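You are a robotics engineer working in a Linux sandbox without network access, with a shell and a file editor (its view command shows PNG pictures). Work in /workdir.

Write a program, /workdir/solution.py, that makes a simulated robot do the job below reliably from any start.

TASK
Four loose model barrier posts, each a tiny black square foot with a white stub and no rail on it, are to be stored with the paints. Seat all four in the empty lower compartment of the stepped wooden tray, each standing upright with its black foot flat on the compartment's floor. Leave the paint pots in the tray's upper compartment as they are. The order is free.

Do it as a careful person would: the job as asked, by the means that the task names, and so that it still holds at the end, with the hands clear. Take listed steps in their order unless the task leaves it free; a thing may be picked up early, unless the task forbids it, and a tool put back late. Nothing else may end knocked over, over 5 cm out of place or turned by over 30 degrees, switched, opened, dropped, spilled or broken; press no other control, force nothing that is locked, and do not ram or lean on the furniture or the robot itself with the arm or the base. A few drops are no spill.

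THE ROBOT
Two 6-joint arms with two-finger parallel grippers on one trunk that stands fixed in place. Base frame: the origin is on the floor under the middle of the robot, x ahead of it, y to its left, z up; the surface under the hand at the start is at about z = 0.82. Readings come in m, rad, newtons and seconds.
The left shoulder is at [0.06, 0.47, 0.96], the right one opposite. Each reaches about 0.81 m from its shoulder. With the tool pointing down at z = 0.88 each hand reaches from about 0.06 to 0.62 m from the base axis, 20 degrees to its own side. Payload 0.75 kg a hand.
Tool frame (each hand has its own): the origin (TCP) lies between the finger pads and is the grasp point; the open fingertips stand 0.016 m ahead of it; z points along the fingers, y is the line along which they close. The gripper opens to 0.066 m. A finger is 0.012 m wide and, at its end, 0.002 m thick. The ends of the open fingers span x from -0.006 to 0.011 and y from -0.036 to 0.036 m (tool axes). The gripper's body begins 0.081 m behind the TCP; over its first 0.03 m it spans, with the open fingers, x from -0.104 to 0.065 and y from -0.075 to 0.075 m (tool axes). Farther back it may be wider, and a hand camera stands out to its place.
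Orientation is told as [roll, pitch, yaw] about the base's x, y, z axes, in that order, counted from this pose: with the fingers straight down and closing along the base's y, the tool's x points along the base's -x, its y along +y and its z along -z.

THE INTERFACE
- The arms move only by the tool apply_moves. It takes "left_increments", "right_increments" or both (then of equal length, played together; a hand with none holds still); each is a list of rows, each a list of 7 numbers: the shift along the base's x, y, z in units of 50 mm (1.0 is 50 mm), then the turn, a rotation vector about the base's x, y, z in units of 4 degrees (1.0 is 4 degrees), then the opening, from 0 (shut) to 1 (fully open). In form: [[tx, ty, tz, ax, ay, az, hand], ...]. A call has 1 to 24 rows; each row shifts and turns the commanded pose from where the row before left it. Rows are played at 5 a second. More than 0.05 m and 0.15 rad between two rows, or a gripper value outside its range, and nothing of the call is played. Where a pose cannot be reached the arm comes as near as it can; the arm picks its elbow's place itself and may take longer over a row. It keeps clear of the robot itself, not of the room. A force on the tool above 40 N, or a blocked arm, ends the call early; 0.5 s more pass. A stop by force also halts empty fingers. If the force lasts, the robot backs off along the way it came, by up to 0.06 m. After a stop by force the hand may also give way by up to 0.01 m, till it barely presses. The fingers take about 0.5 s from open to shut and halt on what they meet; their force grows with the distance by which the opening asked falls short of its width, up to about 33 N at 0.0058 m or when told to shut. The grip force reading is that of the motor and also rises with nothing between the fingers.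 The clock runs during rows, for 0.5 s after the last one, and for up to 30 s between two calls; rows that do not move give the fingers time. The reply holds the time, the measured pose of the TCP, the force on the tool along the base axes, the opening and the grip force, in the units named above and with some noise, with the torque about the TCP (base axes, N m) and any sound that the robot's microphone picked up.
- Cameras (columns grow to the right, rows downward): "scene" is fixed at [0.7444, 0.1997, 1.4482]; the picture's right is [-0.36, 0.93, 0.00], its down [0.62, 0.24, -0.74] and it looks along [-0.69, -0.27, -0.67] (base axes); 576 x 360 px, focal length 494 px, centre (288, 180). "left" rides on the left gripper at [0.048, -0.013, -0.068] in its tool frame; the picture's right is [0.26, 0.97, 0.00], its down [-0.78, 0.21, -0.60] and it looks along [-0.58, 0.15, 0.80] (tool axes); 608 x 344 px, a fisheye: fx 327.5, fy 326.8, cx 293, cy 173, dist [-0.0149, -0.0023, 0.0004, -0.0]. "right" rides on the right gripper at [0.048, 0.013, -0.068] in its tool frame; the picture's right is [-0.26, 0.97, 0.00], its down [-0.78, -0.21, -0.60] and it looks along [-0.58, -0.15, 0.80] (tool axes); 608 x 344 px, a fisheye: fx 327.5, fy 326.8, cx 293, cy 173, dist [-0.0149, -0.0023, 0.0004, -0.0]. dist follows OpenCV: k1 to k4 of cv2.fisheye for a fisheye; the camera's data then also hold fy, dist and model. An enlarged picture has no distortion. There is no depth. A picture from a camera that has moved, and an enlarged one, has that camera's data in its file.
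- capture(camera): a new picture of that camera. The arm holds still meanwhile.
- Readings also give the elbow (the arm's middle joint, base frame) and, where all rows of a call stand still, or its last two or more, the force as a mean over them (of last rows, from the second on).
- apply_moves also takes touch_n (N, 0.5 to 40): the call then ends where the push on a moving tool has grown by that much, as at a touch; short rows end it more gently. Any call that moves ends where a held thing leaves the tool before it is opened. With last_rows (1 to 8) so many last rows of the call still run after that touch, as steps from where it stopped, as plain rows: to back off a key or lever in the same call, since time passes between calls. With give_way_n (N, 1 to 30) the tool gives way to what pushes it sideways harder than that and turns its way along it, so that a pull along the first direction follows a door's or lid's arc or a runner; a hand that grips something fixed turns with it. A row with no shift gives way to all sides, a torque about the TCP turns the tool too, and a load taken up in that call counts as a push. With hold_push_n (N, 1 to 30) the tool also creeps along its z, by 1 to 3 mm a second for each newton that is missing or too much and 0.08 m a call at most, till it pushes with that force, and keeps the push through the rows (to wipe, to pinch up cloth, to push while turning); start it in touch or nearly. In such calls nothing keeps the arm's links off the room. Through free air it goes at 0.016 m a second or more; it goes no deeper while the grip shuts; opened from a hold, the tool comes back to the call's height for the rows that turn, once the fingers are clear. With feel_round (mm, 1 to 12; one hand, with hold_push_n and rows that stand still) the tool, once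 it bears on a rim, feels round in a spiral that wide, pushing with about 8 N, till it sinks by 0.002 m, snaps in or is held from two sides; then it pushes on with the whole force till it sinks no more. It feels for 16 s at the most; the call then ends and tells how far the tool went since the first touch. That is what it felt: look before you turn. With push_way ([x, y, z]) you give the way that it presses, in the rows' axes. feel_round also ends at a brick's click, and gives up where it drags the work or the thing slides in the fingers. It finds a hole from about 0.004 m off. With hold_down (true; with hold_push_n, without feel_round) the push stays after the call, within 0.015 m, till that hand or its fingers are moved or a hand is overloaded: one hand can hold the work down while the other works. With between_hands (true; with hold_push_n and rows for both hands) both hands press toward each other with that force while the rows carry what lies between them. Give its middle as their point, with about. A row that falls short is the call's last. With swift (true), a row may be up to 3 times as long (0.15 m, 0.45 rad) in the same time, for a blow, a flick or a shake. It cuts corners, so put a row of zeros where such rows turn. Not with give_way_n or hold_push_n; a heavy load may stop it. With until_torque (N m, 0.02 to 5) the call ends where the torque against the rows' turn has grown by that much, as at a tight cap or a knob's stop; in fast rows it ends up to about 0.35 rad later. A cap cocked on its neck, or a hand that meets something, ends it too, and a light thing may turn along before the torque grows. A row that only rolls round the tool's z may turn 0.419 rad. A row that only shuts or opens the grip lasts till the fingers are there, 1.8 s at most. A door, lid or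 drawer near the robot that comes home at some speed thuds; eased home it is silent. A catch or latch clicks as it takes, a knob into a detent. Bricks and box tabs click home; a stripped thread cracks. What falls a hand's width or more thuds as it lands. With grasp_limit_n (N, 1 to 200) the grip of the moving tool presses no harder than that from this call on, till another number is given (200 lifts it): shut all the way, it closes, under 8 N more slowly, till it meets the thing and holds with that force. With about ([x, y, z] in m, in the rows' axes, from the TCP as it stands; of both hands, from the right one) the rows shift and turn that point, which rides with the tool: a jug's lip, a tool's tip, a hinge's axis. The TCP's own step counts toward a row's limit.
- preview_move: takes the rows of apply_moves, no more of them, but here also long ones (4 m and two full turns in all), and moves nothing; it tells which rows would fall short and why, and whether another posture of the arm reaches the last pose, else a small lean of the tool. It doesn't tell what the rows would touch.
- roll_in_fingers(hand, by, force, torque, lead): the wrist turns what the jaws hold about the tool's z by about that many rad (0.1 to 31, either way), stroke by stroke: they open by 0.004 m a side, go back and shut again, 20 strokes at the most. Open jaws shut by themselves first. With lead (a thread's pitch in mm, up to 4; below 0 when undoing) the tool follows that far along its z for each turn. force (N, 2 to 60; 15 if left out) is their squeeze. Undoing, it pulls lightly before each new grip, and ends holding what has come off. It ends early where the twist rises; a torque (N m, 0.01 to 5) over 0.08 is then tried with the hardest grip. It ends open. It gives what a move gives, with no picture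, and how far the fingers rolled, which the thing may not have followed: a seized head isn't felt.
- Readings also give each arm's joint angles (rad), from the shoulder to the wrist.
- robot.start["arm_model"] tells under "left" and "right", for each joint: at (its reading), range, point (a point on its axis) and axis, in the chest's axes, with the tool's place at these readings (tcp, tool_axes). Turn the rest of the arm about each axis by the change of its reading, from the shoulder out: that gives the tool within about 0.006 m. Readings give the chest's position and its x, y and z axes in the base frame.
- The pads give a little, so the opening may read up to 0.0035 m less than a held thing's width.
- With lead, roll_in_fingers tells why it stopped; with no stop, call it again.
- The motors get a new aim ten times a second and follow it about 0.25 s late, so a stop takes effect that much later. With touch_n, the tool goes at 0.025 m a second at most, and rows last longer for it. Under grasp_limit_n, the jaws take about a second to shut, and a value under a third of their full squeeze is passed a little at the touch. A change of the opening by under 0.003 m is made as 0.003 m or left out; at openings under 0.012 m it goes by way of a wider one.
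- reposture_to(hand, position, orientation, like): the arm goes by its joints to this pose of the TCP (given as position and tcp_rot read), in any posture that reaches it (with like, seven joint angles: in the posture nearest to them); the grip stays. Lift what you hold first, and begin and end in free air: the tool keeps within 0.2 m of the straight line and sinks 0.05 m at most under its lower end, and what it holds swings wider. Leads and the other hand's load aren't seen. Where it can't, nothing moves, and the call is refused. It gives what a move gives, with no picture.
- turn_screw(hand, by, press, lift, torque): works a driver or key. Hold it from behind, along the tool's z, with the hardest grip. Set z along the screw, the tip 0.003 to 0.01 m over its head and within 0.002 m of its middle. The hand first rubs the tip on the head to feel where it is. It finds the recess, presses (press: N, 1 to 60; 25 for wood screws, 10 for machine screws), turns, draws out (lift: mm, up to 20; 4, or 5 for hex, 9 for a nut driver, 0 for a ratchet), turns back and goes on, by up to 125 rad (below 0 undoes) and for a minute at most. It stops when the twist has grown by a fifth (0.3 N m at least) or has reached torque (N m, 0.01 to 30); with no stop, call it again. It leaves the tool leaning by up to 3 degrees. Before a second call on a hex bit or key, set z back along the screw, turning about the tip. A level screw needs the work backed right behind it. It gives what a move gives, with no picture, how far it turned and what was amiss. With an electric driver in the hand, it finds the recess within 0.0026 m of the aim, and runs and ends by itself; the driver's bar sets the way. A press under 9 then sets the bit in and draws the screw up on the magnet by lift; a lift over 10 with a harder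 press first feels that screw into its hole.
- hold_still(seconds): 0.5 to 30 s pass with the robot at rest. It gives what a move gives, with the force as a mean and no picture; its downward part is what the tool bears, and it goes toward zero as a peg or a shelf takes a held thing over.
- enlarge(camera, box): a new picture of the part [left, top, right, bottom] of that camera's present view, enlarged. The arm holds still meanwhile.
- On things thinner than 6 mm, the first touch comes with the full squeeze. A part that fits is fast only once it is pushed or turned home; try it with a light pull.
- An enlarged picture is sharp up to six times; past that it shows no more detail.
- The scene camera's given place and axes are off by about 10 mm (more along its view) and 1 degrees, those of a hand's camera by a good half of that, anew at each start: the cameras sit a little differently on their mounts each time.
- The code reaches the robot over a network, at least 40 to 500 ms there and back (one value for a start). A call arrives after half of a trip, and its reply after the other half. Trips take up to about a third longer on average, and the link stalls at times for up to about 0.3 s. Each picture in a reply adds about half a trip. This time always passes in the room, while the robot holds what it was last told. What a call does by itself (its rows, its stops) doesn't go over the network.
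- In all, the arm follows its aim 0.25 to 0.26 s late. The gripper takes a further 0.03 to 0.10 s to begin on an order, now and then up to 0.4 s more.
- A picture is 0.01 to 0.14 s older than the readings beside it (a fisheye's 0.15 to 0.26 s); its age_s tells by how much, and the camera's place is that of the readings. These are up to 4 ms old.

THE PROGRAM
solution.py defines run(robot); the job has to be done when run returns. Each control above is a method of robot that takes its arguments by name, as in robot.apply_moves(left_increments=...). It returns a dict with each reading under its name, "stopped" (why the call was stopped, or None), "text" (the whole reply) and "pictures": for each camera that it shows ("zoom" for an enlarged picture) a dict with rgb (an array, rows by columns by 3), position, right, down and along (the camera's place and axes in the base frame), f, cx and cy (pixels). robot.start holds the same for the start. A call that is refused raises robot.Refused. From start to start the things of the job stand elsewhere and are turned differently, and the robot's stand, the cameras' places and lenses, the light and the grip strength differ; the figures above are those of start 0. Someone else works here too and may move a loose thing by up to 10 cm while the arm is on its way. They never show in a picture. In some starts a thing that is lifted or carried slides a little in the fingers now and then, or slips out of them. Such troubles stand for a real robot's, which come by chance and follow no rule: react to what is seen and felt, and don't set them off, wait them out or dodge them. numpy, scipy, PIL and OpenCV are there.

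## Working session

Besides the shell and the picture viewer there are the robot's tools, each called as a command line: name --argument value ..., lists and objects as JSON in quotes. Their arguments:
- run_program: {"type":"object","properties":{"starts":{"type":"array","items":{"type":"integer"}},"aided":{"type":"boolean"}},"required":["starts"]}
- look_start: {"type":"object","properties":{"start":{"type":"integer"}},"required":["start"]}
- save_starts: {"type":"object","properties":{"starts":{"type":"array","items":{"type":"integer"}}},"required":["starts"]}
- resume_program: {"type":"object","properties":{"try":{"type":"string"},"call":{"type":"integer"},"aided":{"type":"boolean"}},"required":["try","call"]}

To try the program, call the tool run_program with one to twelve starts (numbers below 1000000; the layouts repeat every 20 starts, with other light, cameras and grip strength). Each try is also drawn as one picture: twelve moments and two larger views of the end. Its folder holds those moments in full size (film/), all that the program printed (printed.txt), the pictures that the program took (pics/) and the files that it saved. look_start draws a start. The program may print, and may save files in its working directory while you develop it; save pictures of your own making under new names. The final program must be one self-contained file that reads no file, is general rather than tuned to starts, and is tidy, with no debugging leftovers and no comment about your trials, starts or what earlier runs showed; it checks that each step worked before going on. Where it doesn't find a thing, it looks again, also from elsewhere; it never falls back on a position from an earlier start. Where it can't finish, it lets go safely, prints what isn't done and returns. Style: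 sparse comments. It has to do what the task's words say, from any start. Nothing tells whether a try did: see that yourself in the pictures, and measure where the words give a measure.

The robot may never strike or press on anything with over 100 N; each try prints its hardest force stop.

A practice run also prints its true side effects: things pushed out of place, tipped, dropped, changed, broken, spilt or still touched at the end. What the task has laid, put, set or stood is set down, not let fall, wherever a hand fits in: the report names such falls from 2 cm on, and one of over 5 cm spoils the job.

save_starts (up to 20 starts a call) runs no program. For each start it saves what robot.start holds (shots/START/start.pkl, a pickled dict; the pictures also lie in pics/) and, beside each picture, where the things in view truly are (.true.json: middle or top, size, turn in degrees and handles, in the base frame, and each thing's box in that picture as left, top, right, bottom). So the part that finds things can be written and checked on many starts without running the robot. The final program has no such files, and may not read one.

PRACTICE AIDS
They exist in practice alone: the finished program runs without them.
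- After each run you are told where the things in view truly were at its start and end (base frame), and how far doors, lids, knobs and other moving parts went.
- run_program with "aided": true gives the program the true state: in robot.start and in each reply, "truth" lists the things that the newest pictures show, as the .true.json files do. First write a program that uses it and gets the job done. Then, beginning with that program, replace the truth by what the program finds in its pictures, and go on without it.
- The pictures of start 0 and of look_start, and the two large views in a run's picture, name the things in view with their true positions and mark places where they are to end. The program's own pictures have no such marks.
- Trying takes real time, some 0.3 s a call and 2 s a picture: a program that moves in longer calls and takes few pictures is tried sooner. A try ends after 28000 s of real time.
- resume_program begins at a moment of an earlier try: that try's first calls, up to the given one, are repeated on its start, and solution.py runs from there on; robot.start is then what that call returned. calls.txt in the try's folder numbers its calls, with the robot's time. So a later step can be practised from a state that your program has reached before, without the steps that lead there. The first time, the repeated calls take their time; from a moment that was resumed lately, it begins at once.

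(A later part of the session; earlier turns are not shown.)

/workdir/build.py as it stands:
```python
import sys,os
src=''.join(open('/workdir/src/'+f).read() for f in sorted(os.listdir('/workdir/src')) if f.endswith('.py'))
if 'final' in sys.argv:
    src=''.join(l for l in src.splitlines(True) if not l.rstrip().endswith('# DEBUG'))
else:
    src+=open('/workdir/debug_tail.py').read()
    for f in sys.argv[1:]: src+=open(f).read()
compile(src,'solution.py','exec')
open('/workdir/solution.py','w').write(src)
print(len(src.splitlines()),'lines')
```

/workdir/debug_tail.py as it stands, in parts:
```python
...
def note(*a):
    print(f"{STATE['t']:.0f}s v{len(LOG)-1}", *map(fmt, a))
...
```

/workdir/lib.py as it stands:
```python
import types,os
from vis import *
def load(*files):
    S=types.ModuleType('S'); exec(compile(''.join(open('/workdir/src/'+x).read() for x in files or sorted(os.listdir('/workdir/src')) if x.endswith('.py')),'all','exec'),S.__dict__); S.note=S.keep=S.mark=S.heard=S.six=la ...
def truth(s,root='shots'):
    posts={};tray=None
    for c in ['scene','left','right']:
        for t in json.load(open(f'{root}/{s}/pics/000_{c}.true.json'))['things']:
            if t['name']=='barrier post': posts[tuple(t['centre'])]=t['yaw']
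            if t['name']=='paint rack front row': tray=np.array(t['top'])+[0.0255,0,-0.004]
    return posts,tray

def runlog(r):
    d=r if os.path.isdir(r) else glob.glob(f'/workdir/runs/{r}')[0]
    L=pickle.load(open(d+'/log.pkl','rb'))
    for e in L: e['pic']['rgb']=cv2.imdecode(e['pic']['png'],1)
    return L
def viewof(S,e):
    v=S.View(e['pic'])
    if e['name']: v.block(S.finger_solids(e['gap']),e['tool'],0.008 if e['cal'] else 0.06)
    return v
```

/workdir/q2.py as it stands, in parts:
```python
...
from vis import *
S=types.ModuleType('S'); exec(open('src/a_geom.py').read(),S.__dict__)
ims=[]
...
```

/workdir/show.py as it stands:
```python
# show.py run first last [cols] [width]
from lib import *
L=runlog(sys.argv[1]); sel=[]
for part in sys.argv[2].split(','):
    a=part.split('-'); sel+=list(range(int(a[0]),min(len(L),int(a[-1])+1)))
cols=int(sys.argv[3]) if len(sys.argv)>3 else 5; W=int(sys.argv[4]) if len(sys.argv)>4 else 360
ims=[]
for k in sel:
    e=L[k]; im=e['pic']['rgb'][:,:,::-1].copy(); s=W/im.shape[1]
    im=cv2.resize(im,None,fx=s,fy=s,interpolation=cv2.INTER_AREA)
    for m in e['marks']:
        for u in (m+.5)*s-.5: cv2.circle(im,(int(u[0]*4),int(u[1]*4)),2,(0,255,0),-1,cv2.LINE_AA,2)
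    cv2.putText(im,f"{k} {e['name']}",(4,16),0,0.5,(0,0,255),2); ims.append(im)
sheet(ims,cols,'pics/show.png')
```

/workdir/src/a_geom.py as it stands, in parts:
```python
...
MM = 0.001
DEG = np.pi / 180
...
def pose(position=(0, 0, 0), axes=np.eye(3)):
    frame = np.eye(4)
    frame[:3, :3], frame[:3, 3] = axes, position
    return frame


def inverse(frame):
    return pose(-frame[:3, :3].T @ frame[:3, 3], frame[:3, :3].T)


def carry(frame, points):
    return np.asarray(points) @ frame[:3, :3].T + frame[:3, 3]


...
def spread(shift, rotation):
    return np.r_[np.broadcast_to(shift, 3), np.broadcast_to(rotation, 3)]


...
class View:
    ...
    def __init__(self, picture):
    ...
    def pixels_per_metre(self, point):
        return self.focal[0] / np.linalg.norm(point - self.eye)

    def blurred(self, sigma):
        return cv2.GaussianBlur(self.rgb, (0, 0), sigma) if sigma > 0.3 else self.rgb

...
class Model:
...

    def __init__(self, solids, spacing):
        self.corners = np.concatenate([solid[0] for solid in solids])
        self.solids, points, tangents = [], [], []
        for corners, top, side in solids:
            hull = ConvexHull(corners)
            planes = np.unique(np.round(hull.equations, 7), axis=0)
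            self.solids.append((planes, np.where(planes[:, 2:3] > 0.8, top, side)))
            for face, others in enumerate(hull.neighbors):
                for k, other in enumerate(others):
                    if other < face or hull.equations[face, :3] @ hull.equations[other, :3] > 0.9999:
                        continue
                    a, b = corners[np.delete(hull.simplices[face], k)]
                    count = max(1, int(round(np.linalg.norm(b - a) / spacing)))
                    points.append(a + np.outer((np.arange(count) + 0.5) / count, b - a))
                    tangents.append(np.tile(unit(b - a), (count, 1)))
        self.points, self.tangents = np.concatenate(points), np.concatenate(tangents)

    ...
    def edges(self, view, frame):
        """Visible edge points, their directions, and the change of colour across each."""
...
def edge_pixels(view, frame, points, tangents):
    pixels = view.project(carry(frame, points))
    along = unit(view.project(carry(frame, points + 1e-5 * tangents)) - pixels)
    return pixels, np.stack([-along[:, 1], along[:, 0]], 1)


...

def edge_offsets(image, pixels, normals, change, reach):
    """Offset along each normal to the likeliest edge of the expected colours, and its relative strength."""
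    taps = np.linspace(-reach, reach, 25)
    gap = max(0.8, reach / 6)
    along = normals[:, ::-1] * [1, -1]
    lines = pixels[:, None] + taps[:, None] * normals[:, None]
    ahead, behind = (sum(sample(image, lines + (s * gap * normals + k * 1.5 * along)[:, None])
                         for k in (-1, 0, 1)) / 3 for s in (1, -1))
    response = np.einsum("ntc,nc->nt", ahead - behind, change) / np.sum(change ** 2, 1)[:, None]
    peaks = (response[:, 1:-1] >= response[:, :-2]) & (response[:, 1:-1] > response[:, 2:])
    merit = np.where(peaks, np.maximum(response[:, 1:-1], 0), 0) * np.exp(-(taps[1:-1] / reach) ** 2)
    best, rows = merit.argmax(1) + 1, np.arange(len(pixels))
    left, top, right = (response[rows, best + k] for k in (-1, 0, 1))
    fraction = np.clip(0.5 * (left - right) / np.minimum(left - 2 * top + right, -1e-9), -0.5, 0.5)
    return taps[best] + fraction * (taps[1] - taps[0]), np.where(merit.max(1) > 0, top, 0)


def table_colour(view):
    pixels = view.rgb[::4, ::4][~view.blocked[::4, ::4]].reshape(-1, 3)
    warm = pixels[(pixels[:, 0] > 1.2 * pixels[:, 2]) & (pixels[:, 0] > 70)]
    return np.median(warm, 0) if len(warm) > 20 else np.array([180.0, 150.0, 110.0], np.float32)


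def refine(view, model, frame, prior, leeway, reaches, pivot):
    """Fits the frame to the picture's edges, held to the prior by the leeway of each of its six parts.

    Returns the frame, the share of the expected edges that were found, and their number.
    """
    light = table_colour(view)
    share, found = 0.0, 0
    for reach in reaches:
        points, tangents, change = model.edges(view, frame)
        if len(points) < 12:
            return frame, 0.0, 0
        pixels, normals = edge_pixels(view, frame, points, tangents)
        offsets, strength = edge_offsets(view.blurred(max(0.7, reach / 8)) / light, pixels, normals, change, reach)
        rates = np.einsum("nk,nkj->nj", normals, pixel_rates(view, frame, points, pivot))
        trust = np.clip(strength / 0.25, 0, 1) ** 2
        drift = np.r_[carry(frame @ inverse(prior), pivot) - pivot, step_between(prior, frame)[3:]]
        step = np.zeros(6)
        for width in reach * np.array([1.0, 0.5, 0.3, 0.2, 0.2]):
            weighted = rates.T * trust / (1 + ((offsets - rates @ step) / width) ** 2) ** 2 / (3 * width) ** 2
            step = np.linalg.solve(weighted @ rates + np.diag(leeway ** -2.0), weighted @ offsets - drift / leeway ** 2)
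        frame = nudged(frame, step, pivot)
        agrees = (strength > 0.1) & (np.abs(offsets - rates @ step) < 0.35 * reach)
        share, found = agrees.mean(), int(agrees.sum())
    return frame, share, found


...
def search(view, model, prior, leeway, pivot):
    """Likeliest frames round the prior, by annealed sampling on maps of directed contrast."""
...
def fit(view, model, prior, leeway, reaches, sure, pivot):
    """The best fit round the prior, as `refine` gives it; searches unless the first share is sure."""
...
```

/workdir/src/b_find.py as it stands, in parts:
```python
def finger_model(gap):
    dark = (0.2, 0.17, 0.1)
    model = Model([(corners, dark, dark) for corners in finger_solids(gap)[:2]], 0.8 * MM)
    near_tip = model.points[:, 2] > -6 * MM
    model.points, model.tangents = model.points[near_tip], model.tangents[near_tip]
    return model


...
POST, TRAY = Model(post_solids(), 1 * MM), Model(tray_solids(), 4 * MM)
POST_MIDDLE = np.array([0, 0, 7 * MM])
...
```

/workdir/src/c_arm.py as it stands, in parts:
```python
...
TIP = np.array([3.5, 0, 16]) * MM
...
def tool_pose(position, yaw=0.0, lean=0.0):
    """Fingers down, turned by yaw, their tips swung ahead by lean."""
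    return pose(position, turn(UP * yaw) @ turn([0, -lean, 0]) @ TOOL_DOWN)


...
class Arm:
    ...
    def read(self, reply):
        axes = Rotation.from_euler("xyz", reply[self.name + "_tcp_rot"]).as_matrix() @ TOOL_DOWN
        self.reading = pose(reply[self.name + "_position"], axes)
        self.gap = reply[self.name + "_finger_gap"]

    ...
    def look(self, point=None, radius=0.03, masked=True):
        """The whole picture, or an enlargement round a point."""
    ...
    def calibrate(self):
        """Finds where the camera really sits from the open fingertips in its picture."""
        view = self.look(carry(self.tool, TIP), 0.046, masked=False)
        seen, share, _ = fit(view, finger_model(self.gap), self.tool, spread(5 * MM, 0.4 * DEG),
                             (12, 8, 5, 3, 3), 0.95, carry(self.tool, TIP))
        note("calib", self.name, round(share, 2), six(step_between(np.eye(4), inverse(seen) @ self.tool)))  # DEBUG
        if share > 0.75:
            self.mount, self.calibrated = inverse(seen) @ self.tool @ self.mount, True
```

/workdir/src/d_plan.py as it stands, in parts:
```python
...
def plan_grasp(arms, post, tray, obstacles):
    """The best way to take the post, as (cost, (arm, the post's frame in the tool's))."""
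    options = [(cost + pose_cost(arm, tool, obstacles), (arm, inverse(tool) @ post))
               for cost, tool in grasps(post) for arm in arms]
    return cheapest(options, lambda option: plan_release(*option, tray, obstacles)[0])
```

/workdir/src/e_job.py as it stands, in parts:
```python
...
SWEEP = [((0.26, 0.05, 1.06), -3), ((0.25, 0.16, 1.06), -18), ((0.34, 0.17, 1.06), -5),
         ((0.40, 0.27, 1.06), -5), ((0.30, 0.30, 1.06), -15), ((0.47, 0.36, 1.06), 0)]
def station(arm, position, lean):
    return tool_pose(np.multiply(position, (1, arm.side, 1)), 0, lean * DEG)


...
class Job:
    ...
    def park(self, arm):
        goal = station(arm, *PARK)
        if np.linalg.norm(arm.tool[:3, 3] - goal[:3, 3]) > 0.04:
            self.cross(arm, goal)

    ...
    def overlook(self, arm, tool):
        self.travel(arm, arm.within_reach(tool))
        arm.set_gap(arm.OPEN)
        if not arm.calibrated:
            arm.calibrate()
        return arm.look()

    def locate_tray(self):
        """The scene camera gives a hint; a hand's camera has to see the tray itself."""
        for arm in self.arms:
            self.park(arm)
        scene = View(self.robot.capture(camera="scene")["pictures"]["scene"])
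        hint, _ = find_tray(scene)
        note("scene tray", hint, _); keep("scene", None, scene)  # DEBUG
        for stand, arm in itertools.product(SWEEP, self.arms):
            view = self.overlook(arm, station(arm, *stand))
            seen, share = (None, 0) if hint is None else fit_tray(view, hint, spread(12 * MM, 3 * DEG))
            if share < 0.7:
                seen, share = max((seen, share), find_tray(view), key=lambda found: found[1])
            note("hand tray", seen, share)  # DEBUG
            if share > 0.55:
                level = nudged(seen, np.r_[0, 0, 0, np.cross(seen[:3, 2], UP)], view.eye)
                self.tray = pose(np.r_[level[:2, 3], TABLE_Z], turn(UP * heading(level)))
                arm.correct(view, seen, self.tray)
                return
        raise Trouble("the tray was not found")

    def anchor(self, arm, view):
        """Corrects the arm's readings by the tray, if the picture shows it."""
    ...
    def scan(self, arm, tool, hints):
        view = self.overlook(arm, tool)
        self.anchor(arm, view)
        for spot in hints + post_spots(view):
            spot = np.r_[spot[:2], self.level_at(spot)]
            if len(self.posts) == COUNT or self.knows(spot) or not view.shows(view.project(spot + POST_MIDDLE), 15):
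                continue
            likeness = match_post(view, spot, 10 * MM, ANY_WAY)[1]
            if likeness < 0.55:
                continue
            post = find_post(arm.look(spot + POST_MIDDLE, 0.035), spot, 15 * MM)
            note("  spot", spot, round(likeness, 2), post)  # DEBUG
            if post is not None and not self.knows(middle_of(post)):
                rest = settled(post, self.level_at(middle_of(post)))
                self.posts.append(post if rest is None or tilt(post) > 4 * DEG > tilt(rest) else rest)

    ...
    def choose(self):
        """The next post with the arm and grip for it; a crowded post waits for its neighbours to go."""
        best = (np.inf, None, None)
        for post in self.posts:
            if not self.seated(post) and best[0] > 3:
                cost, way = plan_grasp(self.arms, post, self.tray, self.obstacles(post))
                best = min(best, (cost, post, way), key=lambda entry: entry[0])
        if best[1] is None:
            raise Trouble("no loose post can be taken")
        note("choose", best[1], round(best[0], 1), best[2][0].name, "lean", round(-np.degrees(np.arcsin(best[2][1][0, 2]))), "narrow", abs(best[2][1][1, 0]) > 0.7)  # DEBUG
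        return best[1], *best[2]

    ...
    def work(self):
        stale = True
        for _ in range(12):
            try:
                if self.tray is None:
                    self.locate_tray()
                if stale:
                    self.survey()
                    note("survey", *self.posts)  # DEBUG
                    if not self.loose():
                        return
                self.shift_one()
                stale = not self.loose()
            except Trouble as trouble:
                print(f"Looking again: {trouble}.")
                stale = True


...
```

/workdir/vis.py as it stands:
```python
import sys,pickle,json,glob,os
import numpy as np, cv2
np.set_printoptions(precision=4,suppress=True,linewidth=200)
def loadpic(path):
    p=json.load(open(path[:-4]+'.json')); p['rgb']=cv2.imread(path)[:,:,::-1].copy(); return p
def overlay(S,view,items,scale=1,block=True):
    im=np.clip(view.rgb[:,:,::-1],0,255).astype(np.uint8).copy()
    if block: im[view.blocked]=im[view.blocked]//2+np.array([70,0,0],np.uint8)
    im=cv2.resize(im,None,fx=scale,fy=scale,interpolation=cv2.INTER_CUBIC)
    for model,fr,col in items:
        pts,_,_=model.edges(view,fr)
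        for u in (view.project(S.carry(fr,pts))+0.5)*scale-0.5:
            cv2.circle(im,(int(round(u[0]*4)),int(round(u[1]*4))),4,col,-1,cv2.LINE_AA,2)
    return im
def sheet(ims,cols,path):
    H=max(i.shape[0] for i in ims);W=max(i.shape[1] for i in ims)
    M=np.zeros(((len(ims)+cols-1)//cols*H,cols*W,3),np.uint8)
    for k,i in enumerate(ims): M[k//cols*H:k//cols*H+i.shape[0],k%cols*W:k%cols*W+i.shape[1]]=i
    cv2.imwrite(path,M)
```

```bash
cd /workdir && python3 - <<'EOF'
p=open('src/c_arm.py').read()
a=p.index('        view = self.look(carry(self.tool, TIP), 0.046'); b=p.index('        note("calib"')
p=p[:a]+'''        seen, share, _ = fit(self.look(masked=False), finger_model(self.gap), self.tool, spread(10 * MM, 0.5 * DEG),
                             (8, 5, 3, 2.5, 2.5), 0.9, carry(self.tool, TIP))
'''+p[b:]
p=p.replace('if share > 0.75:','if share > 0.8:')
open('src/c_arm.py','w').write(p)
p=open('src/e_job.py').read()
p=p.replace('if likeness < 0.55:','if likeness < 0.68:')
p=p.replace('''    def locate_tray(self):
        """The scene camera gives a hint; a hand's camera has to see the tray itself."""
        for arm in self.arms:
            self.park(arm)
''','''    def prepare(self, arm):
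        """Calibrates the hand's camera and, where the tray is known, the arm's readings."""
        for stand in SWEEP:
            if not arm.calibrated:
                self.anchor(arm, self.overlook(arm, station(arm, *stand)))

    def locate_tray(self):
        """The scene camera gives a hint; a hand's camera has to see the tray itself."""
        for arm in self.arms:
            self.park(arm)
''')
p=p.replace('''                    self.locate_tray()
''','''                    self.locate_tray()
                for arm in self.arms:
                    self.prepare(arm)
''')
p=p.replace('plan_grasp(self.arms, post,','plan_grasp([arm for arm in self.arms if arm.calibrated], post,')
open('src/e_job.py','w').write(p)
EOF
python3 build.py
```

```text
1075 lines
```

run_program --starts '[2,9,19]' --aided true

```text
start 2: the program ran to its end; ended at 794 s after 307 calls; force stops 0; side effects: none; picture: runs/010_start2/film.png
truly, at the start (base frame, m): barrier post middle [0.219, 0.03, 0.829], turned 163.0 degrees; paint rack front row top [0.374, 0.0, 0.824], turned -90.0 degrees; barrier post middle [0.3, 0.054, 0.829], turned 39.0 degrees; barrier post middle [0.306, -0.078, 0.829], turned -23.0 degrees; barrier post middle [0.256, -0.236, 0.829], turned 59.0 degrees; dusty sand pot lid middle [0.428, -0.104, 0.908], turned -102.0 degrees; dusty sand paint pot middle [0.427, -0.104, 0.885], turned -102.0 degrees; slate blue pot lid middle [0.428, -0.052, 0.908], turned -79.0 degrees; yellow ochre pot lid middle [0.428, 0.104, 0.908], turned -100.0 degrees; red oxide pot lid middle [0.428, 0.052, 0.908], turned -93.0 degrees; slate blue paint pot middle [0.427, -0.052, 0.885], turned -79.0 degrees; yellow ochre paint pot middle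 [0.427, 0.104, 0.885], turned -100.0 degrees; moss green pot lid middle [0.428, 0.0, 0.908], turned -86.0 degrees; red oxide paint pot middle [0.427, 0.052, 0.885], turned -93.0 degrees; moss green paint pot middle [0.427, 0.0, 0.885], turned -86.0 degrees; paint rack middle [0.4, 0.0, 0.852], turned -90.0 degrees
truly, at the end (base frame, m): barrier post middle [0.374, -0.091, 0.834], turned 0.0 degrees; paint rack front row top [0.375, 0.0, 0.824], turned -90.0 degrees; barrier post middle [0.376, 0.089, 0.834], turned 0.0 degrees; barrier post middle [0.373, -0.049, 0.834], turned 0.0 degrees; barrier post middle [0.375, 0.003, 0.834], turned -1.0 degrees; diorama base board middle [0.31, 0.48, 0.824], turned -90.0 degrees; ruler middle [0.48, 0.48, 0.821], turned -90.0 degrees; dusty sand pot lid middle [0.428, -0.104, 0.908], turned -102.0 degrees; yellow ochre pot lid middle [0.428, 0.104, 0.908], turned -100.0 degrees; dusty sand paint pot middle [0.428, -0.104, 0.885], turned -102.0 degrees; sanding block middle [0.53, 0.26, 0.835], turned 0.0 degrees; yellow ochre paint pot middle [0.428, 0.104, 0.885], turned -100.0 degrees; slate blue pot lid middle [0.428, -0.052, 0.908], turned -79.0 degrees; glued barrier post middle [0.58, -0.408, 0.832], turned -100.0 degrees; red oxide pot lid middle [0.428, 0.052, 0.908], turned -93.0 degrees; glued barrier rail middle [0.59, -0.341, 0.836], turned -106.0 degrees
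truly, parts that move: drying box power key slides from 0 (shut) to 2 (open) mm: -0 at the start, -0 to -0 on the way, -0 at the end; height gauge head slides from 0 (shut) to 95 (open) mm: 60 at the start, 60 to 60 on the way, 60 at the end; drying box door turns from 0 (shut) to 110 (open) degrees: 0 at the start, 0 to 0 on the way, 0 at the end
4 t0.2>
660s v113   spot [371 -46 824] 0.86 <371 -46 827 h4 t0.2>
675s v114   anchor 0.85 change [0.0 -0.2 0.1 -0.1 0.0 -0.0] error [-4.9 3.2 1.6 2.4 2.1 -0.2]
675s v115   spot [365  92 824] 0.81 <365 92 827 h4 t0.1>
675s v115 survey <265 -242 820 h63 t0.0> <376 -87 824 h4 t0.0> <371 -46 824 h4 t0.0> <365 92 824 h4 t0.0>
675s v115 choose <265 -242 820 h63 t0.0> 1.9 right lean 18 narrow False
689s v116   sight 0 [-10.4 -0.6 4.6 -0.4 1.3 2.7]
694s v117   sight 0 [-1.2 2.3 -0.9 0.1 0.9 1.0]
694s v117   miss [-2.0 1.9 2.9 -1.0 0.3 -0.6]
696s v118   sight 0.76 [0.2 -0.3 -0.2 0.1 -0.1 -0.0]
696s v118   miss [-1.1 -0.1 -0.9 0.1 -0.4 -0.3]
698s v118   shut 0.0104 0.01133
Looking again: the post is not seen between the fingers.
712s v120   anchor 0.86 change [2.1 -5.4 -0.6 -0.8 0.9 -0.9] error [1.9 -15.3 1.1 0.8 3.8 -1.2]
712s v121   spot [ 256 -237  820] 0.92 <267 -236 821 h62 t0.8>
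720s v122   anchor 0.85 change [-1.1 6.0 4.0 0.6 1.1 1.0] error [0.9 -9.2 5.1 1.4 4.9 -0.2]
720s v123   spot [376 -87 824] 0.88 <376 -87 826 h4 t0.2>
720s v124   spot [371 -46 824] 0.89 <371 -46 827 h4 t0.2>
735s v125   anchor 0.85 change [0.2 0.1 -0.2 0.1 0.0 0.0] error [-4.7 3.3 1.4 2.5 2.1 -0.2]
735s v126   spot [365  92 824] 0.81 <365 92 827 h4 t0.1>
735s v126 survey <267 -236 820 h62 t0.0> <376 -87 824 h4 t0.0> <371 -46 824 h4 t0.0> <365 92 824 h4 t0.0>
735s v126 choose <267 -236 820 h62 t0.0> 1.9 right lean 18 narrow False
749s v127   sight 0 [-11.6 -1.7 4.6 -0.4 1.2 3.6]
752s v128   sight 0 [-1.1 2.6 -0.8 0.0 0.9 0.7]
752s v128   miss [-2.3 1.2 3.7 -1.0 0.5 -0.6]
754s v129   sight 0.75 [0.5 -0.3 0.2 0.2 -0.2 -0.0]
754s v129   miss [0.2 -0.9 -0.4 0.1 -0.4 -0.0]
757s v129   shut 0.0104 0.01135
759s v130   held 0.66 [-0.6 0.6 0.3 -0.9 -3.0 -0.1] gap 0.0104
759s v130 target <-27 0 4 h0 t0.0> 2
766s v131   anchor 0.96 change [-3.0 -2.0 -2.5 0.3 1.5 -1.4] error [-3.4 -11.5 -1.2 1.9 4.5 -1.6]
766s v132   held 0.69 [0.2 0.0 -0.1 -0.2 1.9 -0.1] gap 0.0104
766s v132 target <-27 0 4 h1 t0.0> 1.9
775s v133   anchor 0.89 change [0.2 4.2 -1.2 0.5 -0.3 0.2] error [-3.2 -7.4 -2.4 2.4 4.3 -1.4]
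775s v134   held 0.64 [0.1 0.1 -0.2 -0.9 -0.3 -0.2] gap 0.0104
775s v134   miss [-0.6 -4.6 -8.3 -1.2 0.6 -0.9]
780s v135   anchor 0.86 change [0.1 0.3 -0.1 -0.3 0.2 -0.3] error [-3.1 -7.1 -2.5 2.1 4.4 -1.7]
780s v136   held 0.68 [-0.0 -0.0 0.1 -0.1 0.0 0.0] gap 0.0104
780s v136   miss [-1.1 -1.6 -0.9 -0.0 -0.0 0.3]
787s v137   sight 0 [1.8 0.6 0.4 -0.0 -0.1 -1.4]
All four posts stand in the tray.
cpu 304

start 9: the program ran to its end; ended at 695 s after 290 calls; force stops 0; side effects: none; picture: runs/010_start9/film.png
truly, at the start (base frame, m): barrier post middle [0.408, 0.152, 0.829], turned 59.0 degrees; paint rack front row top [0.474, 0.0, 0.824], turned -90.0 degrees; barrier post middle [0.362, 0.013, 0.829], turned 91.0 degrees; barrier post middle [0.324, 0.027, 0.829], turned -58.0 degrees; barrier post middle [0.332, -0.204, 0.829], turned 146.0 degrees; yellow ochre pot lid middle [0.528, 0.104, 0.908], turned -100.0 degrees; yellow ochre paint pot middle [0.528, 0.104, 0.885], turned -100.0 degrees; red oxide pot lid middle [0.528, 0.052, 0.908], turned -93.0 degrees; red oxide paint pot middle [0.528, 0.052, 0.885], turned -93.0 degrees; moss green pot lid middle [0.528, 0.0, 0.908], turned -86.0 degrees; moss green paint pot middle [0.527, 0.0, 0.885], turned -86.0 degrees; dusty sand pot lid middle [0.527, -0.104, 0.908], turned -102.0 degrees; slate blue pot lid middle [0.527, -0.052, 0.908], turned -79.0 degrees; paint rack middle [0.5, 0.0, 0.852], turned -90.0 degrees; dusty sand paint pot middle [0.527, -0.104, 0.885], turned -102.0 degrees; slate blue paint pot middle [0.527, -0.052, 0.885], turned -79.0 degrees
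truly, at the end (base frame, m): barrier post middle [0.422, 0.004, 0.829], turned 1.0 degrees; paint rack front row top [0.474, 0.0, 0.824], turned -90.0 degrees; barrier post middle [0.473, -0.089, 0.834], turned 0.0 degrees; barrier post middle [0.411, 0.084, 0.829], turned 0.0 degrees; barrier post middle [0.332, -0.204, 0.829], turned 146.0 degrees; diorama base board middle [0.41, 0.48, 0.824], turned -90.0 degrees; dusty sand pot lid middle [0.527, -0.104, 0.908], turned -102.0 degrees; yellow ochre pot lid middle [0.528, 0.104, 0.908], turned -100.0 degrees
4.4 6.2 4.8 0.6 0.5 0.1]
566s v107   sight 0.74 [-0.3 0.3 -0.1 -0.2 0.1 -0.1]
566s v107   miss [-0.6 -2.1 0.9 0.3 -0.2 -0.0]
568s v108   sight 0.79 [0.1 -0.1 0.4 0.3 -0.3 0.1]
568s v108   miss [0.7 2.3 0.4 -0.4 -0.2 0.1]
570s v109   sight 0.78 [-0.0 0.0 -0.1 -0.0 0.1 0.0]
570s v109   miss [0.3 1.3 0.0 -0.1 -0.1 0.1]
573s v109   shut 0.0107 0.01136
575s v110   held 0.7 [0.1 1.5 -0.5 0.1 -1.1 0.0] gap 0.0107
575s v110 target <-27 90 4 h-0 t0.0> 0.4
580s v111   anchor failed
Looking again: the tray is not where it was expected.
588s v112   anchor 0.77 change [-0.0 -0.5 4.8 0.7 0.2 0.0] error [-0.3 -0.2 6.7 -0.2 1.2 -0.2]
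588s v113   spot [412  84 820] 0.92 <408 79 823 h-2 t0.3>
604s v114   anchor 0.8 change [-0.0 -0.4 -0.0 0.1 0.0 0.0] error [-8.9 2.0 3.9 1.9 0.6 -3.6]
604s v115   spot [415  -2 820] 0.78 <415 -2 823 h-1 t0.2>
604s v116   spot [ 317 -206  820] 0.93 <318 -206 824 h145 t0.8>
604s v117   spot [462 -96 824] 0.88 <462 -96 826 h-1 t0.2>
604s v117 survey <408 79 820 h-2 t0.0> <415 -2 820 h-1 t0.0> <318 -206 820 h145 t0.0> <462 -96 824 h-1 t0.0>
604s v117 choose <408 79 820 h-2 t0.0> 0.4 left lean 18 narrow False
622s v118   sight 0 [3.8 6.4 4.7 0.5 0.6 0.1]
625s v119   sight 0.75 [-0.0 0.4 -0.0 0.0 -0.2 -0.1]
625s v119   miss [0.5 0.1 1.0 0.0 -0.3 0.0]
628s v119   shut 0.0107 0.01131
631s v120   held 0.82 [0.2 0.8 -0.4 0.2 -1.7 0.1] gap 0.0107
631s v120 target <-27 90 4 h-0 t0.0> 0.3
633s v121   anchor failed
Looking again: the tray is not where it was expected.
642s v122   anchor 0.77 change [0.6 -0.3 4.9 0.5 0.4 0.0] error [0.0 -0.2 6.8 -0.2 1.2 -0.2]
642s v123   spot [412  85 820] 0.93 <407 79 823 h-2 t0.2>
656s v124   anchor 0.8 change [-0.1 -0.1 -0.1 0.0 0.0 0.0] error [-9.0 1.8 3.8 1.9 0.6 -3.6]
656s v125   spot [415  -2 820] 0.77 <415 -2 823 h-1 t0.2>
656s v126   spot [ 318 -206  820] 0.92 <318 -206 824 h145 t0.8>
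656s v127   spot [462 -96 824] 0.88 <462 -96 826 h-1 t0.2>
656s v127 survey <407 79 820 h-2 t0.0> <415 -2 820 h-1 t0.0> <318 -206 820 h145 t0.0> <462 -96 824 h-1 t0.0>
656s v127 choose <407 79 820 h-2 t0.0> 0.4 left lean 18 narrow False
674s v128   sight 0 [4.4 6.3 4.7 0.5 0.6 0.2]
677s v129   sight 0.76 [-0.4 0.5 0.3 -0.1 -0.1 -0.1]
677s v129   miss [-0.1 -0.9 -1.2 -0.0 0.0 0.1]
680s v129   shut 0.0107 0.01134
682s v130   held 0.69 [0.0 2.0 -0.3 0.0 -0.8 -0.0] gap 0.0107
682s v130 target <-27 90 4 h-0 t0.0> 0.3
686s v131   anchor failed
Looking again: the tray is not where it was expected.
Not done: 1 of 4 posts are seated.
cpu 191

start 19: the program ran to its end; ended at 314 s after 154 calls; force stops 0; side effects: none; picture: runs/010_start19/film.png
truly, at the start (base frame, m): barrier post middle [0.39, -0.045, 0.829], turned 80.0 degrees; paint rack front row top [0.474, -0.05, 0.824], turned -90.0 degrees; barrier post middle [0.414, -0.104, 0.829], turned -158.0 degrees; barrier post middle [0.435, -0.218, 0.829], turned -11.0 degrees; barrier post middle [0.3, -0.205, 0.829], turned 105.0 degrees; yellow ochre pot lid middle [0.528, 0.054, 0.908], turned -100.0 degrees; red oxide pot lid middle [0.528, 0.002, 0.908], turned -93.0 degrees; yellow ochre paint pot middle [0.528, 0.054, 0.885], turned -100.0 degrees; moss green pot lid middle [0.527, -0.05, 0.908], turned -86.0 degrees; red oxide paint pot middle [0.528, 0.002, 0.885], turned -93.0 degrees; moss green paint pot middle [0.527, -0.05, 0.885], turned -86.0 degrees; slate blue pot lid middle [0.527, -0.102, 0.908], turned -79.0 degrees; paint rack middle [0.5, -0.05, 0.852], turned -90.0 degrees; slate blue paint pot middle [0.527, -0.102, 0.885], turned -79.0 degrees; dusty sand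 pot lid middle [0.527, -0.154, 0.908], turned -102.0 degrees; dusty sand paint pot middle [0.527, -0.154, 0.885], turned -102.0 degrees
truly, at the end (base frame, m): barrier post middle [0.473, 0.038, 0.834], turned 180.0 degrees; paint rack front row top [0.474, -0.05, 0.824], turned -90.0 degrees; barrier post middle [0.475, -0.06, 0.834], turned 180.0 degrees; barrier post middle [0.475, -0.139, 0.834], turned -1.0 degrees; barrier post middle [0.475, -0.099, 0.834], turned 180.0 degrees; diorama base board middle [0.41, 0.43, 0.824], turned -90.0 degrees; dusty sand pot lid middle [0.527, -0.154, 0.908], turned -102.0 degrees; dusty sand paint pot middle [0.527, -0.154, 0.885], turned -102.0 degrees; ruler middle [0.58, 0.43, 0.821], turned -90.0 degrees; slate blue pot lid middle [0.527, -0.102, 0.908], turned -79.0 degrees
.61 [-0.1 0.1 -0.0 -0.8 -0.7 -0.3] gap 0.0104
217s v51 target <-27 -10 4 h0 t0.0> 1.8
224s v52   anchor 0.78 change [0.7 -0.5 -0.2 0.0 0.1 -0.0] error [-8.0 -5.9 -0.8 -0.4 1.7 -0.7]
224s v53   held 0.62 [0.1 0.1 -0.1 -0.5 0.5 -0.2] gap 0.0104
224s v53   miss [0.3 0.1 -8.4 -0.6 -0.9 -0.2]
231s v54   anchor 0.81 change [-0.2 -0.3 -0.4 0.0 0.1 0.0] error [-8.2 -6.2 -1.1 -0.4 1.8 -0.7]
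231s v55   held 0.69 [-0.0 -0.1 0.1 0.3 0.2 0.2] gap 0.0104
231s v55   miss [-0.1 0.8 -1.3 0.3 -0.2 0.2]
235s v56   anchor 0.85 change [-0.2 0.4 0.3 -0.1 -0.0 -0.0] error [-8.4 -5.8 -0.8 -0.4 1.8 -0.8]
235s v57   held 0.71 [-0.0 0.1 -0.0 -0.5 -0.1 0.2] gap 0.0104
235s v57   miss [-1.3 -0.8 -0.9 -0.5 0.4 -0.1]
238s v58   sight 0.74 [0.9 0.6 1.5 -0.0 0.2 -0.8]
238s v58 choose <379 -47 820 h79 t0.0> 0.9 left lean 24 narrow False
253s v59   sight 0 [10.3 -0.1 5.5 -0.4 0.6 0.4]
255s v60   sight 0.78 [-0.1 0.9 0.1 0.1 0.1 -0.0]
255s v60   miss [-1.8 0.3 -0.8 -0.2 -0.3 0.3]
256s v61   sight 0.8 [-0.0 -0.2 -0.2 0.2 0.0 -0.1]
256s v61   miss [1.3 -0.2 -0.0 0.2 0.2 -0.3]
259s v61   shut 0.0104 0.01141
260s v62   held 0.72 [1.2 0.7 -1.3 -0.2 0.3 -0.1] gap 0.0104
260s v62 target <-27 90 4 h-180 t0.0> 0.3
265s v63   anchor 0.85 change [-3.4 -2.4 3.8 -0.7 0.2 0.3] error [-4.5 0.2 2.0 1.3 0.7 -0.1]
265s v64   held 0.68 [0.1 -0.0 -0.2 0.7 -1.3 0.2] gap 0.0104
265s v64 target <-27 90 4 h180 t0.0> 0.4
271s v65   anchor 0.91 change [-0.6 -0.7 -2.2 -0.1 0.2 -0.3] error [-5.1 -0.5 -0.2 1.2 0.9 -0.4]
271s v66   held 0.7 [-0.1 0.0 0.3 -0.2 0.1 0.0] gap 0.0104
271s v66   miss [-0.6 -0.4 -6.6 0.0 -0.5 0.2]
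273s v67   anchor 0.92 change [0.0 -0.2 0.0 0.2 -0.1 0.2] error [-5.1 -0.8 -0.2 1.4 0.8 -0.2]
273s v68   held 0.71 [0.1 -0.1 -0.2 0.2 0.2 -0.0] gap 0.0104
273s v68   miss [0.3 1.5 -0.6 -0.1 0.3 0.3]
277s v69   sight 0.67 [-0.8 -1.8 0.9 -0.1 0.2 -0.2]
289s v70   anchor 0.84 change [0.3 3.9 5.6 0.4 0.1 0.6] error [-8.2 -1.9 3.3 0.0 1.7 -0.2]
289s v71   spot [ 464 -142  824] 0.88 <464 -143 826 h-2 t0.1>
289s v72   spot [ 465 -103  824] 0.88 <465 -103 826 h-1 t0.2>
295s v73   anchor 0.87 change [1.2 -1.3 -0.1 0.1 0.0 0.3] error [-7.1 -3.2 3.2 0.1 1.7 0.1]
295s v74   spot [466 -63 824] 0.88 <465 -63 827 h-1 t0.3>
309s v75   anchor 0.85 change [1.7 3.2 3.9 0.4 0.1 0.1] error [-3.6 2.3 2.8 2.0 0.7 -0.1]
309s v76   spot [466  34 824] 0.89 <465 34 827 h-1 t0.3>
309s v76 survey <464 -143 824 h-2 t0.0> <465 -103 824 h-1 t0.0> <465 -63 824 h-1 t0.0> <465 34 824 h-1 t0.0>
All four posts stand in the tray.
cpu 141
```

```bash
cd /workdir && for r in 010_start2 010_start9 010_start19; do echo $r; grep -B1 -E "Looking" runs/$r/printed.txt | grep -v '^--' | cut -c1-60 | paste - - ; done; python3 show.py runs/010_start2 116-119,129,130,133,134,137 5 360; cp pics/show.png pics/s1.png; python3 show.py runs/010_start9 110-112,121,131 5 360; python3 -c "
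import cv2,numpy as np
a=cv2.imread('pics/s1.png');b=cv2.imread('pics/show.png');cv2.imwrite('pics/show.png',np.vstack([a,b]))"
```

```text
010_start2
142s v19 choose <292 52 820 h43 t0.0> 0.4 left lean 18 narro	Looking again: a post is not where it was expected.
279s v46 choose <306 -79 820 h161 t0.0> 1 right lean 18 narr	Looking again: a post is not where it was expected.
366s v58   anchor failed	Looking again: the tray is not where it was expected.
427s v68   shut 0.0104 0.01143	Looking again: the post is not seen between the fingers.
508s v81   anchor failed	Looking again: the tray is not where it was expected.
590s v99 choose <265 -242 820 h63 t0.0> 1.8 right lean 18 na	Looking again: a post is not where it was expected.
630s v107 choose <268 -239 820 h62 t0.0> 1.9 right lean 18 n	Looking again: a post is not where it was expected.
698s v118   shut 0.0104 0.01133	Looking again: the post is not seen between the fingers.
010_start9
76s v13   anchor failed	Looking again: the tray is not where it was expected.
101s v19 choose <410 73 820 h-2 t0.0> 0.4 left lean 18 narro	Looking again: a post is not where it was expected.
157s v29   shut 0.0104 0.01134	Looking again: the post is not seen between the fingers.
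281s v54   anchor failed	Looking again: the tray is not where it was expected.
342s v66   anchor failed	Looking again: the tray is not where it was expected.
399s v76   anchor failed	Looking again: the tray is not where it was expected.
455s v86   anchor failed	Looking again: the tray is not where it was expected.
515s v98   anchor failed	Looking again: the tray is not where it was expected.
580s v111   anchor failed	Looking again: the tray is not where it was expected.
633s v121   anchor failed	Looking again: the tray is not where it was expected.
686s v131   anchor failed	Looking again: the tray is not where it was expected.
010_start19
123s v25   shut 0.0104 0.01137	Looking again: the post is not seen between the fingers.
```

View /workdir/pics/show.png

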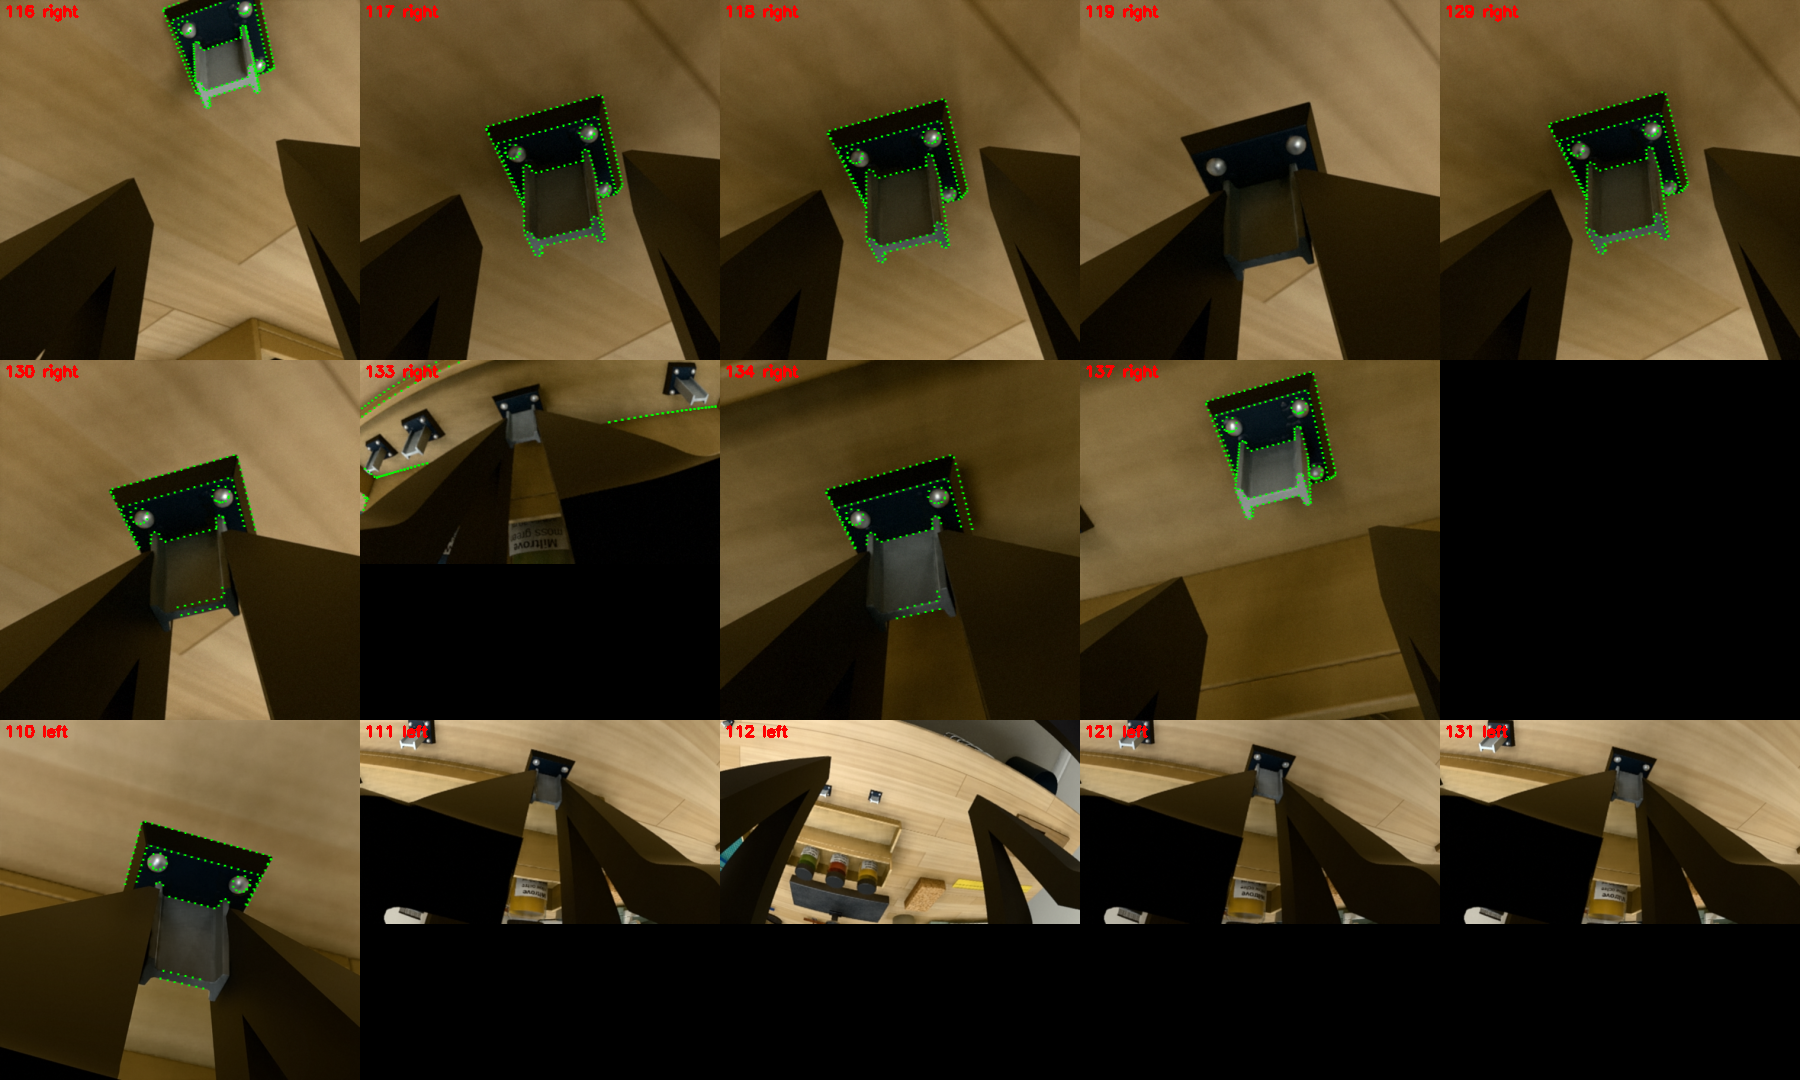

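```bash
cd /workdir && python3 - <<'EOF'
g=open('src/a_geom.py').read()
g=g.replace('''    def __init__(self, solids, spacing):
        self.corners = np.concatenate([solid[0] for solid in solids])
''','''    def __init__(self, solids, spacing, any_edge=0.0):
        self.any_edge = any_edge  # the weight of edges in other colours, as in the hand's shadow
        self.corners = np.concatenate([solid[0] for solid in solids])
''')
g=g.replace('def edge_offsets(image, pixels, normals, change, reach):','def edge_offsets(image, pixels, normals, change, reach, any_edge):')
g=g.replace('''    response = np.einsum("ntc,nc->nt", ahead - behind, change) / np.sum(change ** 2, 1)[:, None]
''','''    response = np.einsum("ntc,nc->nt", ahead - behind, change) / np.sum(change ** 2, 1)[:, None]
    response = np.maximum(response, any_edge * np.linalg.norm(ahead - behind, axis=2))
''')
g=g.replace('''        offsets, strength = edge_offsets(view.blurred(max(0.7, reach / 8)) / light, pixels, normals, change, reach)
''','''        image = view.blurred(max(0.7, reach / 8)) / light
        offsets, strength = edge_offsets(image, pixels, normals, change, reach, model.any_edge)
''')
open('src/a_geom.py','w').write(g)
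EOF
cat > q7.py <<'EOF'
from lib import *
import re
S=load(); globals().update({k:v for k,v in S.__dict__.items() if not k.startswith('__')})
cases=[]
for r in ('010_start2','010_start9','010_start19'):
    L=runlog(r); lean=18; lastshut=None
    for l in open(f'runs/{r}/printed.txt'):
        m=re.search(r'choose.*lean (-?\d+) narrow (\w+)',l)
        if m: lean=int(m[1])
        m=re.search(r'v(\d+)   shut',l)
        if m:
            k=int(m[1])+1; ks=[]
            while k<len(L) and L[k]['gap'] and L[k]['gap']<0.013:
                if L[k]['tag']=='zoom': ks.append(k)
                k+=1
            cases.append((r,lean,[L[k] for k in ks],ks))
pickle.dump(cases,open('/tmp/held.pkl','wb'))
def prior(e,lean):
    ax=tool_pose((0,0,0),0,lean*DEG)[:3,:3].T
    f=e['tool']@pose((0,0,0),ax); f[:3,3]=e['point']-f[:3,:3]@POST_MIDDLE; return f
for ae in (0,0.5,1.0,1.5):
    S.POST.any_edge=ae; sh=[];dev=[];pit=[]
    for r,lean,es,ks in cases:
        P=[]
        for e in es:
            v=viewof(S,e); p=prior(e,lean)
            reaches=np.array([2.0,1.4,1.0,0.7,0.5,0.4])*MM*v.pixels_per_metre(p[:3,3])
            f,share,n=refine(v,POST,p,p,spread(3*MM,8*DEG),reaches,e['point'])
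            h=inverse(e['tool'])@f; sh.append(share); P.append(np.r_[h[:3,3]*1e3,-np.degrees(np.arcsin(h[0,2]))-lean])
        P=np.array(P); pit+=list(P[:,3])
        if len(P)>1: dev+=list(P-P.mean(0))
    print(ae,'share min/10%/med',np.percentile(sh,[0,10,50]).round(2),'scatter',np.std(dev,0).round(2),'pitch mean/sd',np.mean(pit).round(1),np.std(pit).round(1),len(sh))
EOF
python3 q7.py
```

```text
0 share min/10%/med [0.18 0.41 0.65] scatter [0.22 0.5  0.73 0.54] pitch mean/sd -1.1 0.8 55
0.5 share min/10%/med [0.15 0.44 0.65] scatter [0.17 0.52 0.7  0.35] pitch mean/sd -0.9 0.7 55
1.0 share min/10%/med [0.19 0.44 0.66] scatter [0.34 0.48 0.32 0.27] pitch mean/sd -1.1 0.7 55
1.5 share min/10%/med [0.19 0.44 0.68] scatter [0.35 0.47 0.3  0.25] pitch mean/sd -1.2 0.7 55
```

```bash
cd /workdir && cat > q8.py <<'EOF'
from lib import *
S=load(); globals().update({k:v for k,v in S.__dict__.items() if not k.startswith('__')})
cases=pickle.load(open('/tmp/held.pkl','rb'))
def prior(e,lean):
    ax=tool_pose((0,0,0),0,lean*DEG)[:3,:3].T
    f=e['tool']@pose((0,0,0),ax); f[:3,3]=e['point']-f[:3,:3]@POST_MIDDLE; return f
S.POST.any_edge=1.0; res=[]
for r,lean,es,ks in cases:
    for e,k in zip(es,ks):
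        v=viewof(S,e); p=prior(e,lean)
        reaches=np.array([2.0,1.4,1.0,0.7,0.5,0.4])*MM*v.pixels_per_metre(p[:3,3])
        f,share,n=refine(v,POST,p,p,spread(3*MM,8*DEG),reaches,e['point'])
        res.append((share,r,k,v,f,reaches[-1]))
res.sort(key=lambda x:x[0]); ims=[]
for share,r,k,v,f,reach in res[:4]+res[6:8]+res[26:28]:
    pts,tan,ch=POST.edges(v,f); px,nn=edge_pixels(v,f,pts,tan)
    off,st=edge_offsets(v.blurred(max(.7,reach/8))/table_colour(v),px,nn,ch,reach,1.0)
    im=(255*np.clip(v.rgb[:,:,::-1]/160,0,1)**.6).astype(np.uint8).copy()
    for u,o,s in zip(px,off,st): cv2.circle(im,(int(u[0]),int(u[1])),2,(0,255,0) if s>.1 and abs(o)<.35*reach else (0,0,255) if s>.1 else (255,0,0),-1)
    cv2.putText(im,f'{r} {k} {share:.2f} {table_colour(v)}',(90,120),0,.5,(0,0,255),1); ims.append(im[100:520,80:530])
sheet(ims,4,'pics/q8.png')
EOF
python3 q8.py
```

```text
(no output)
```

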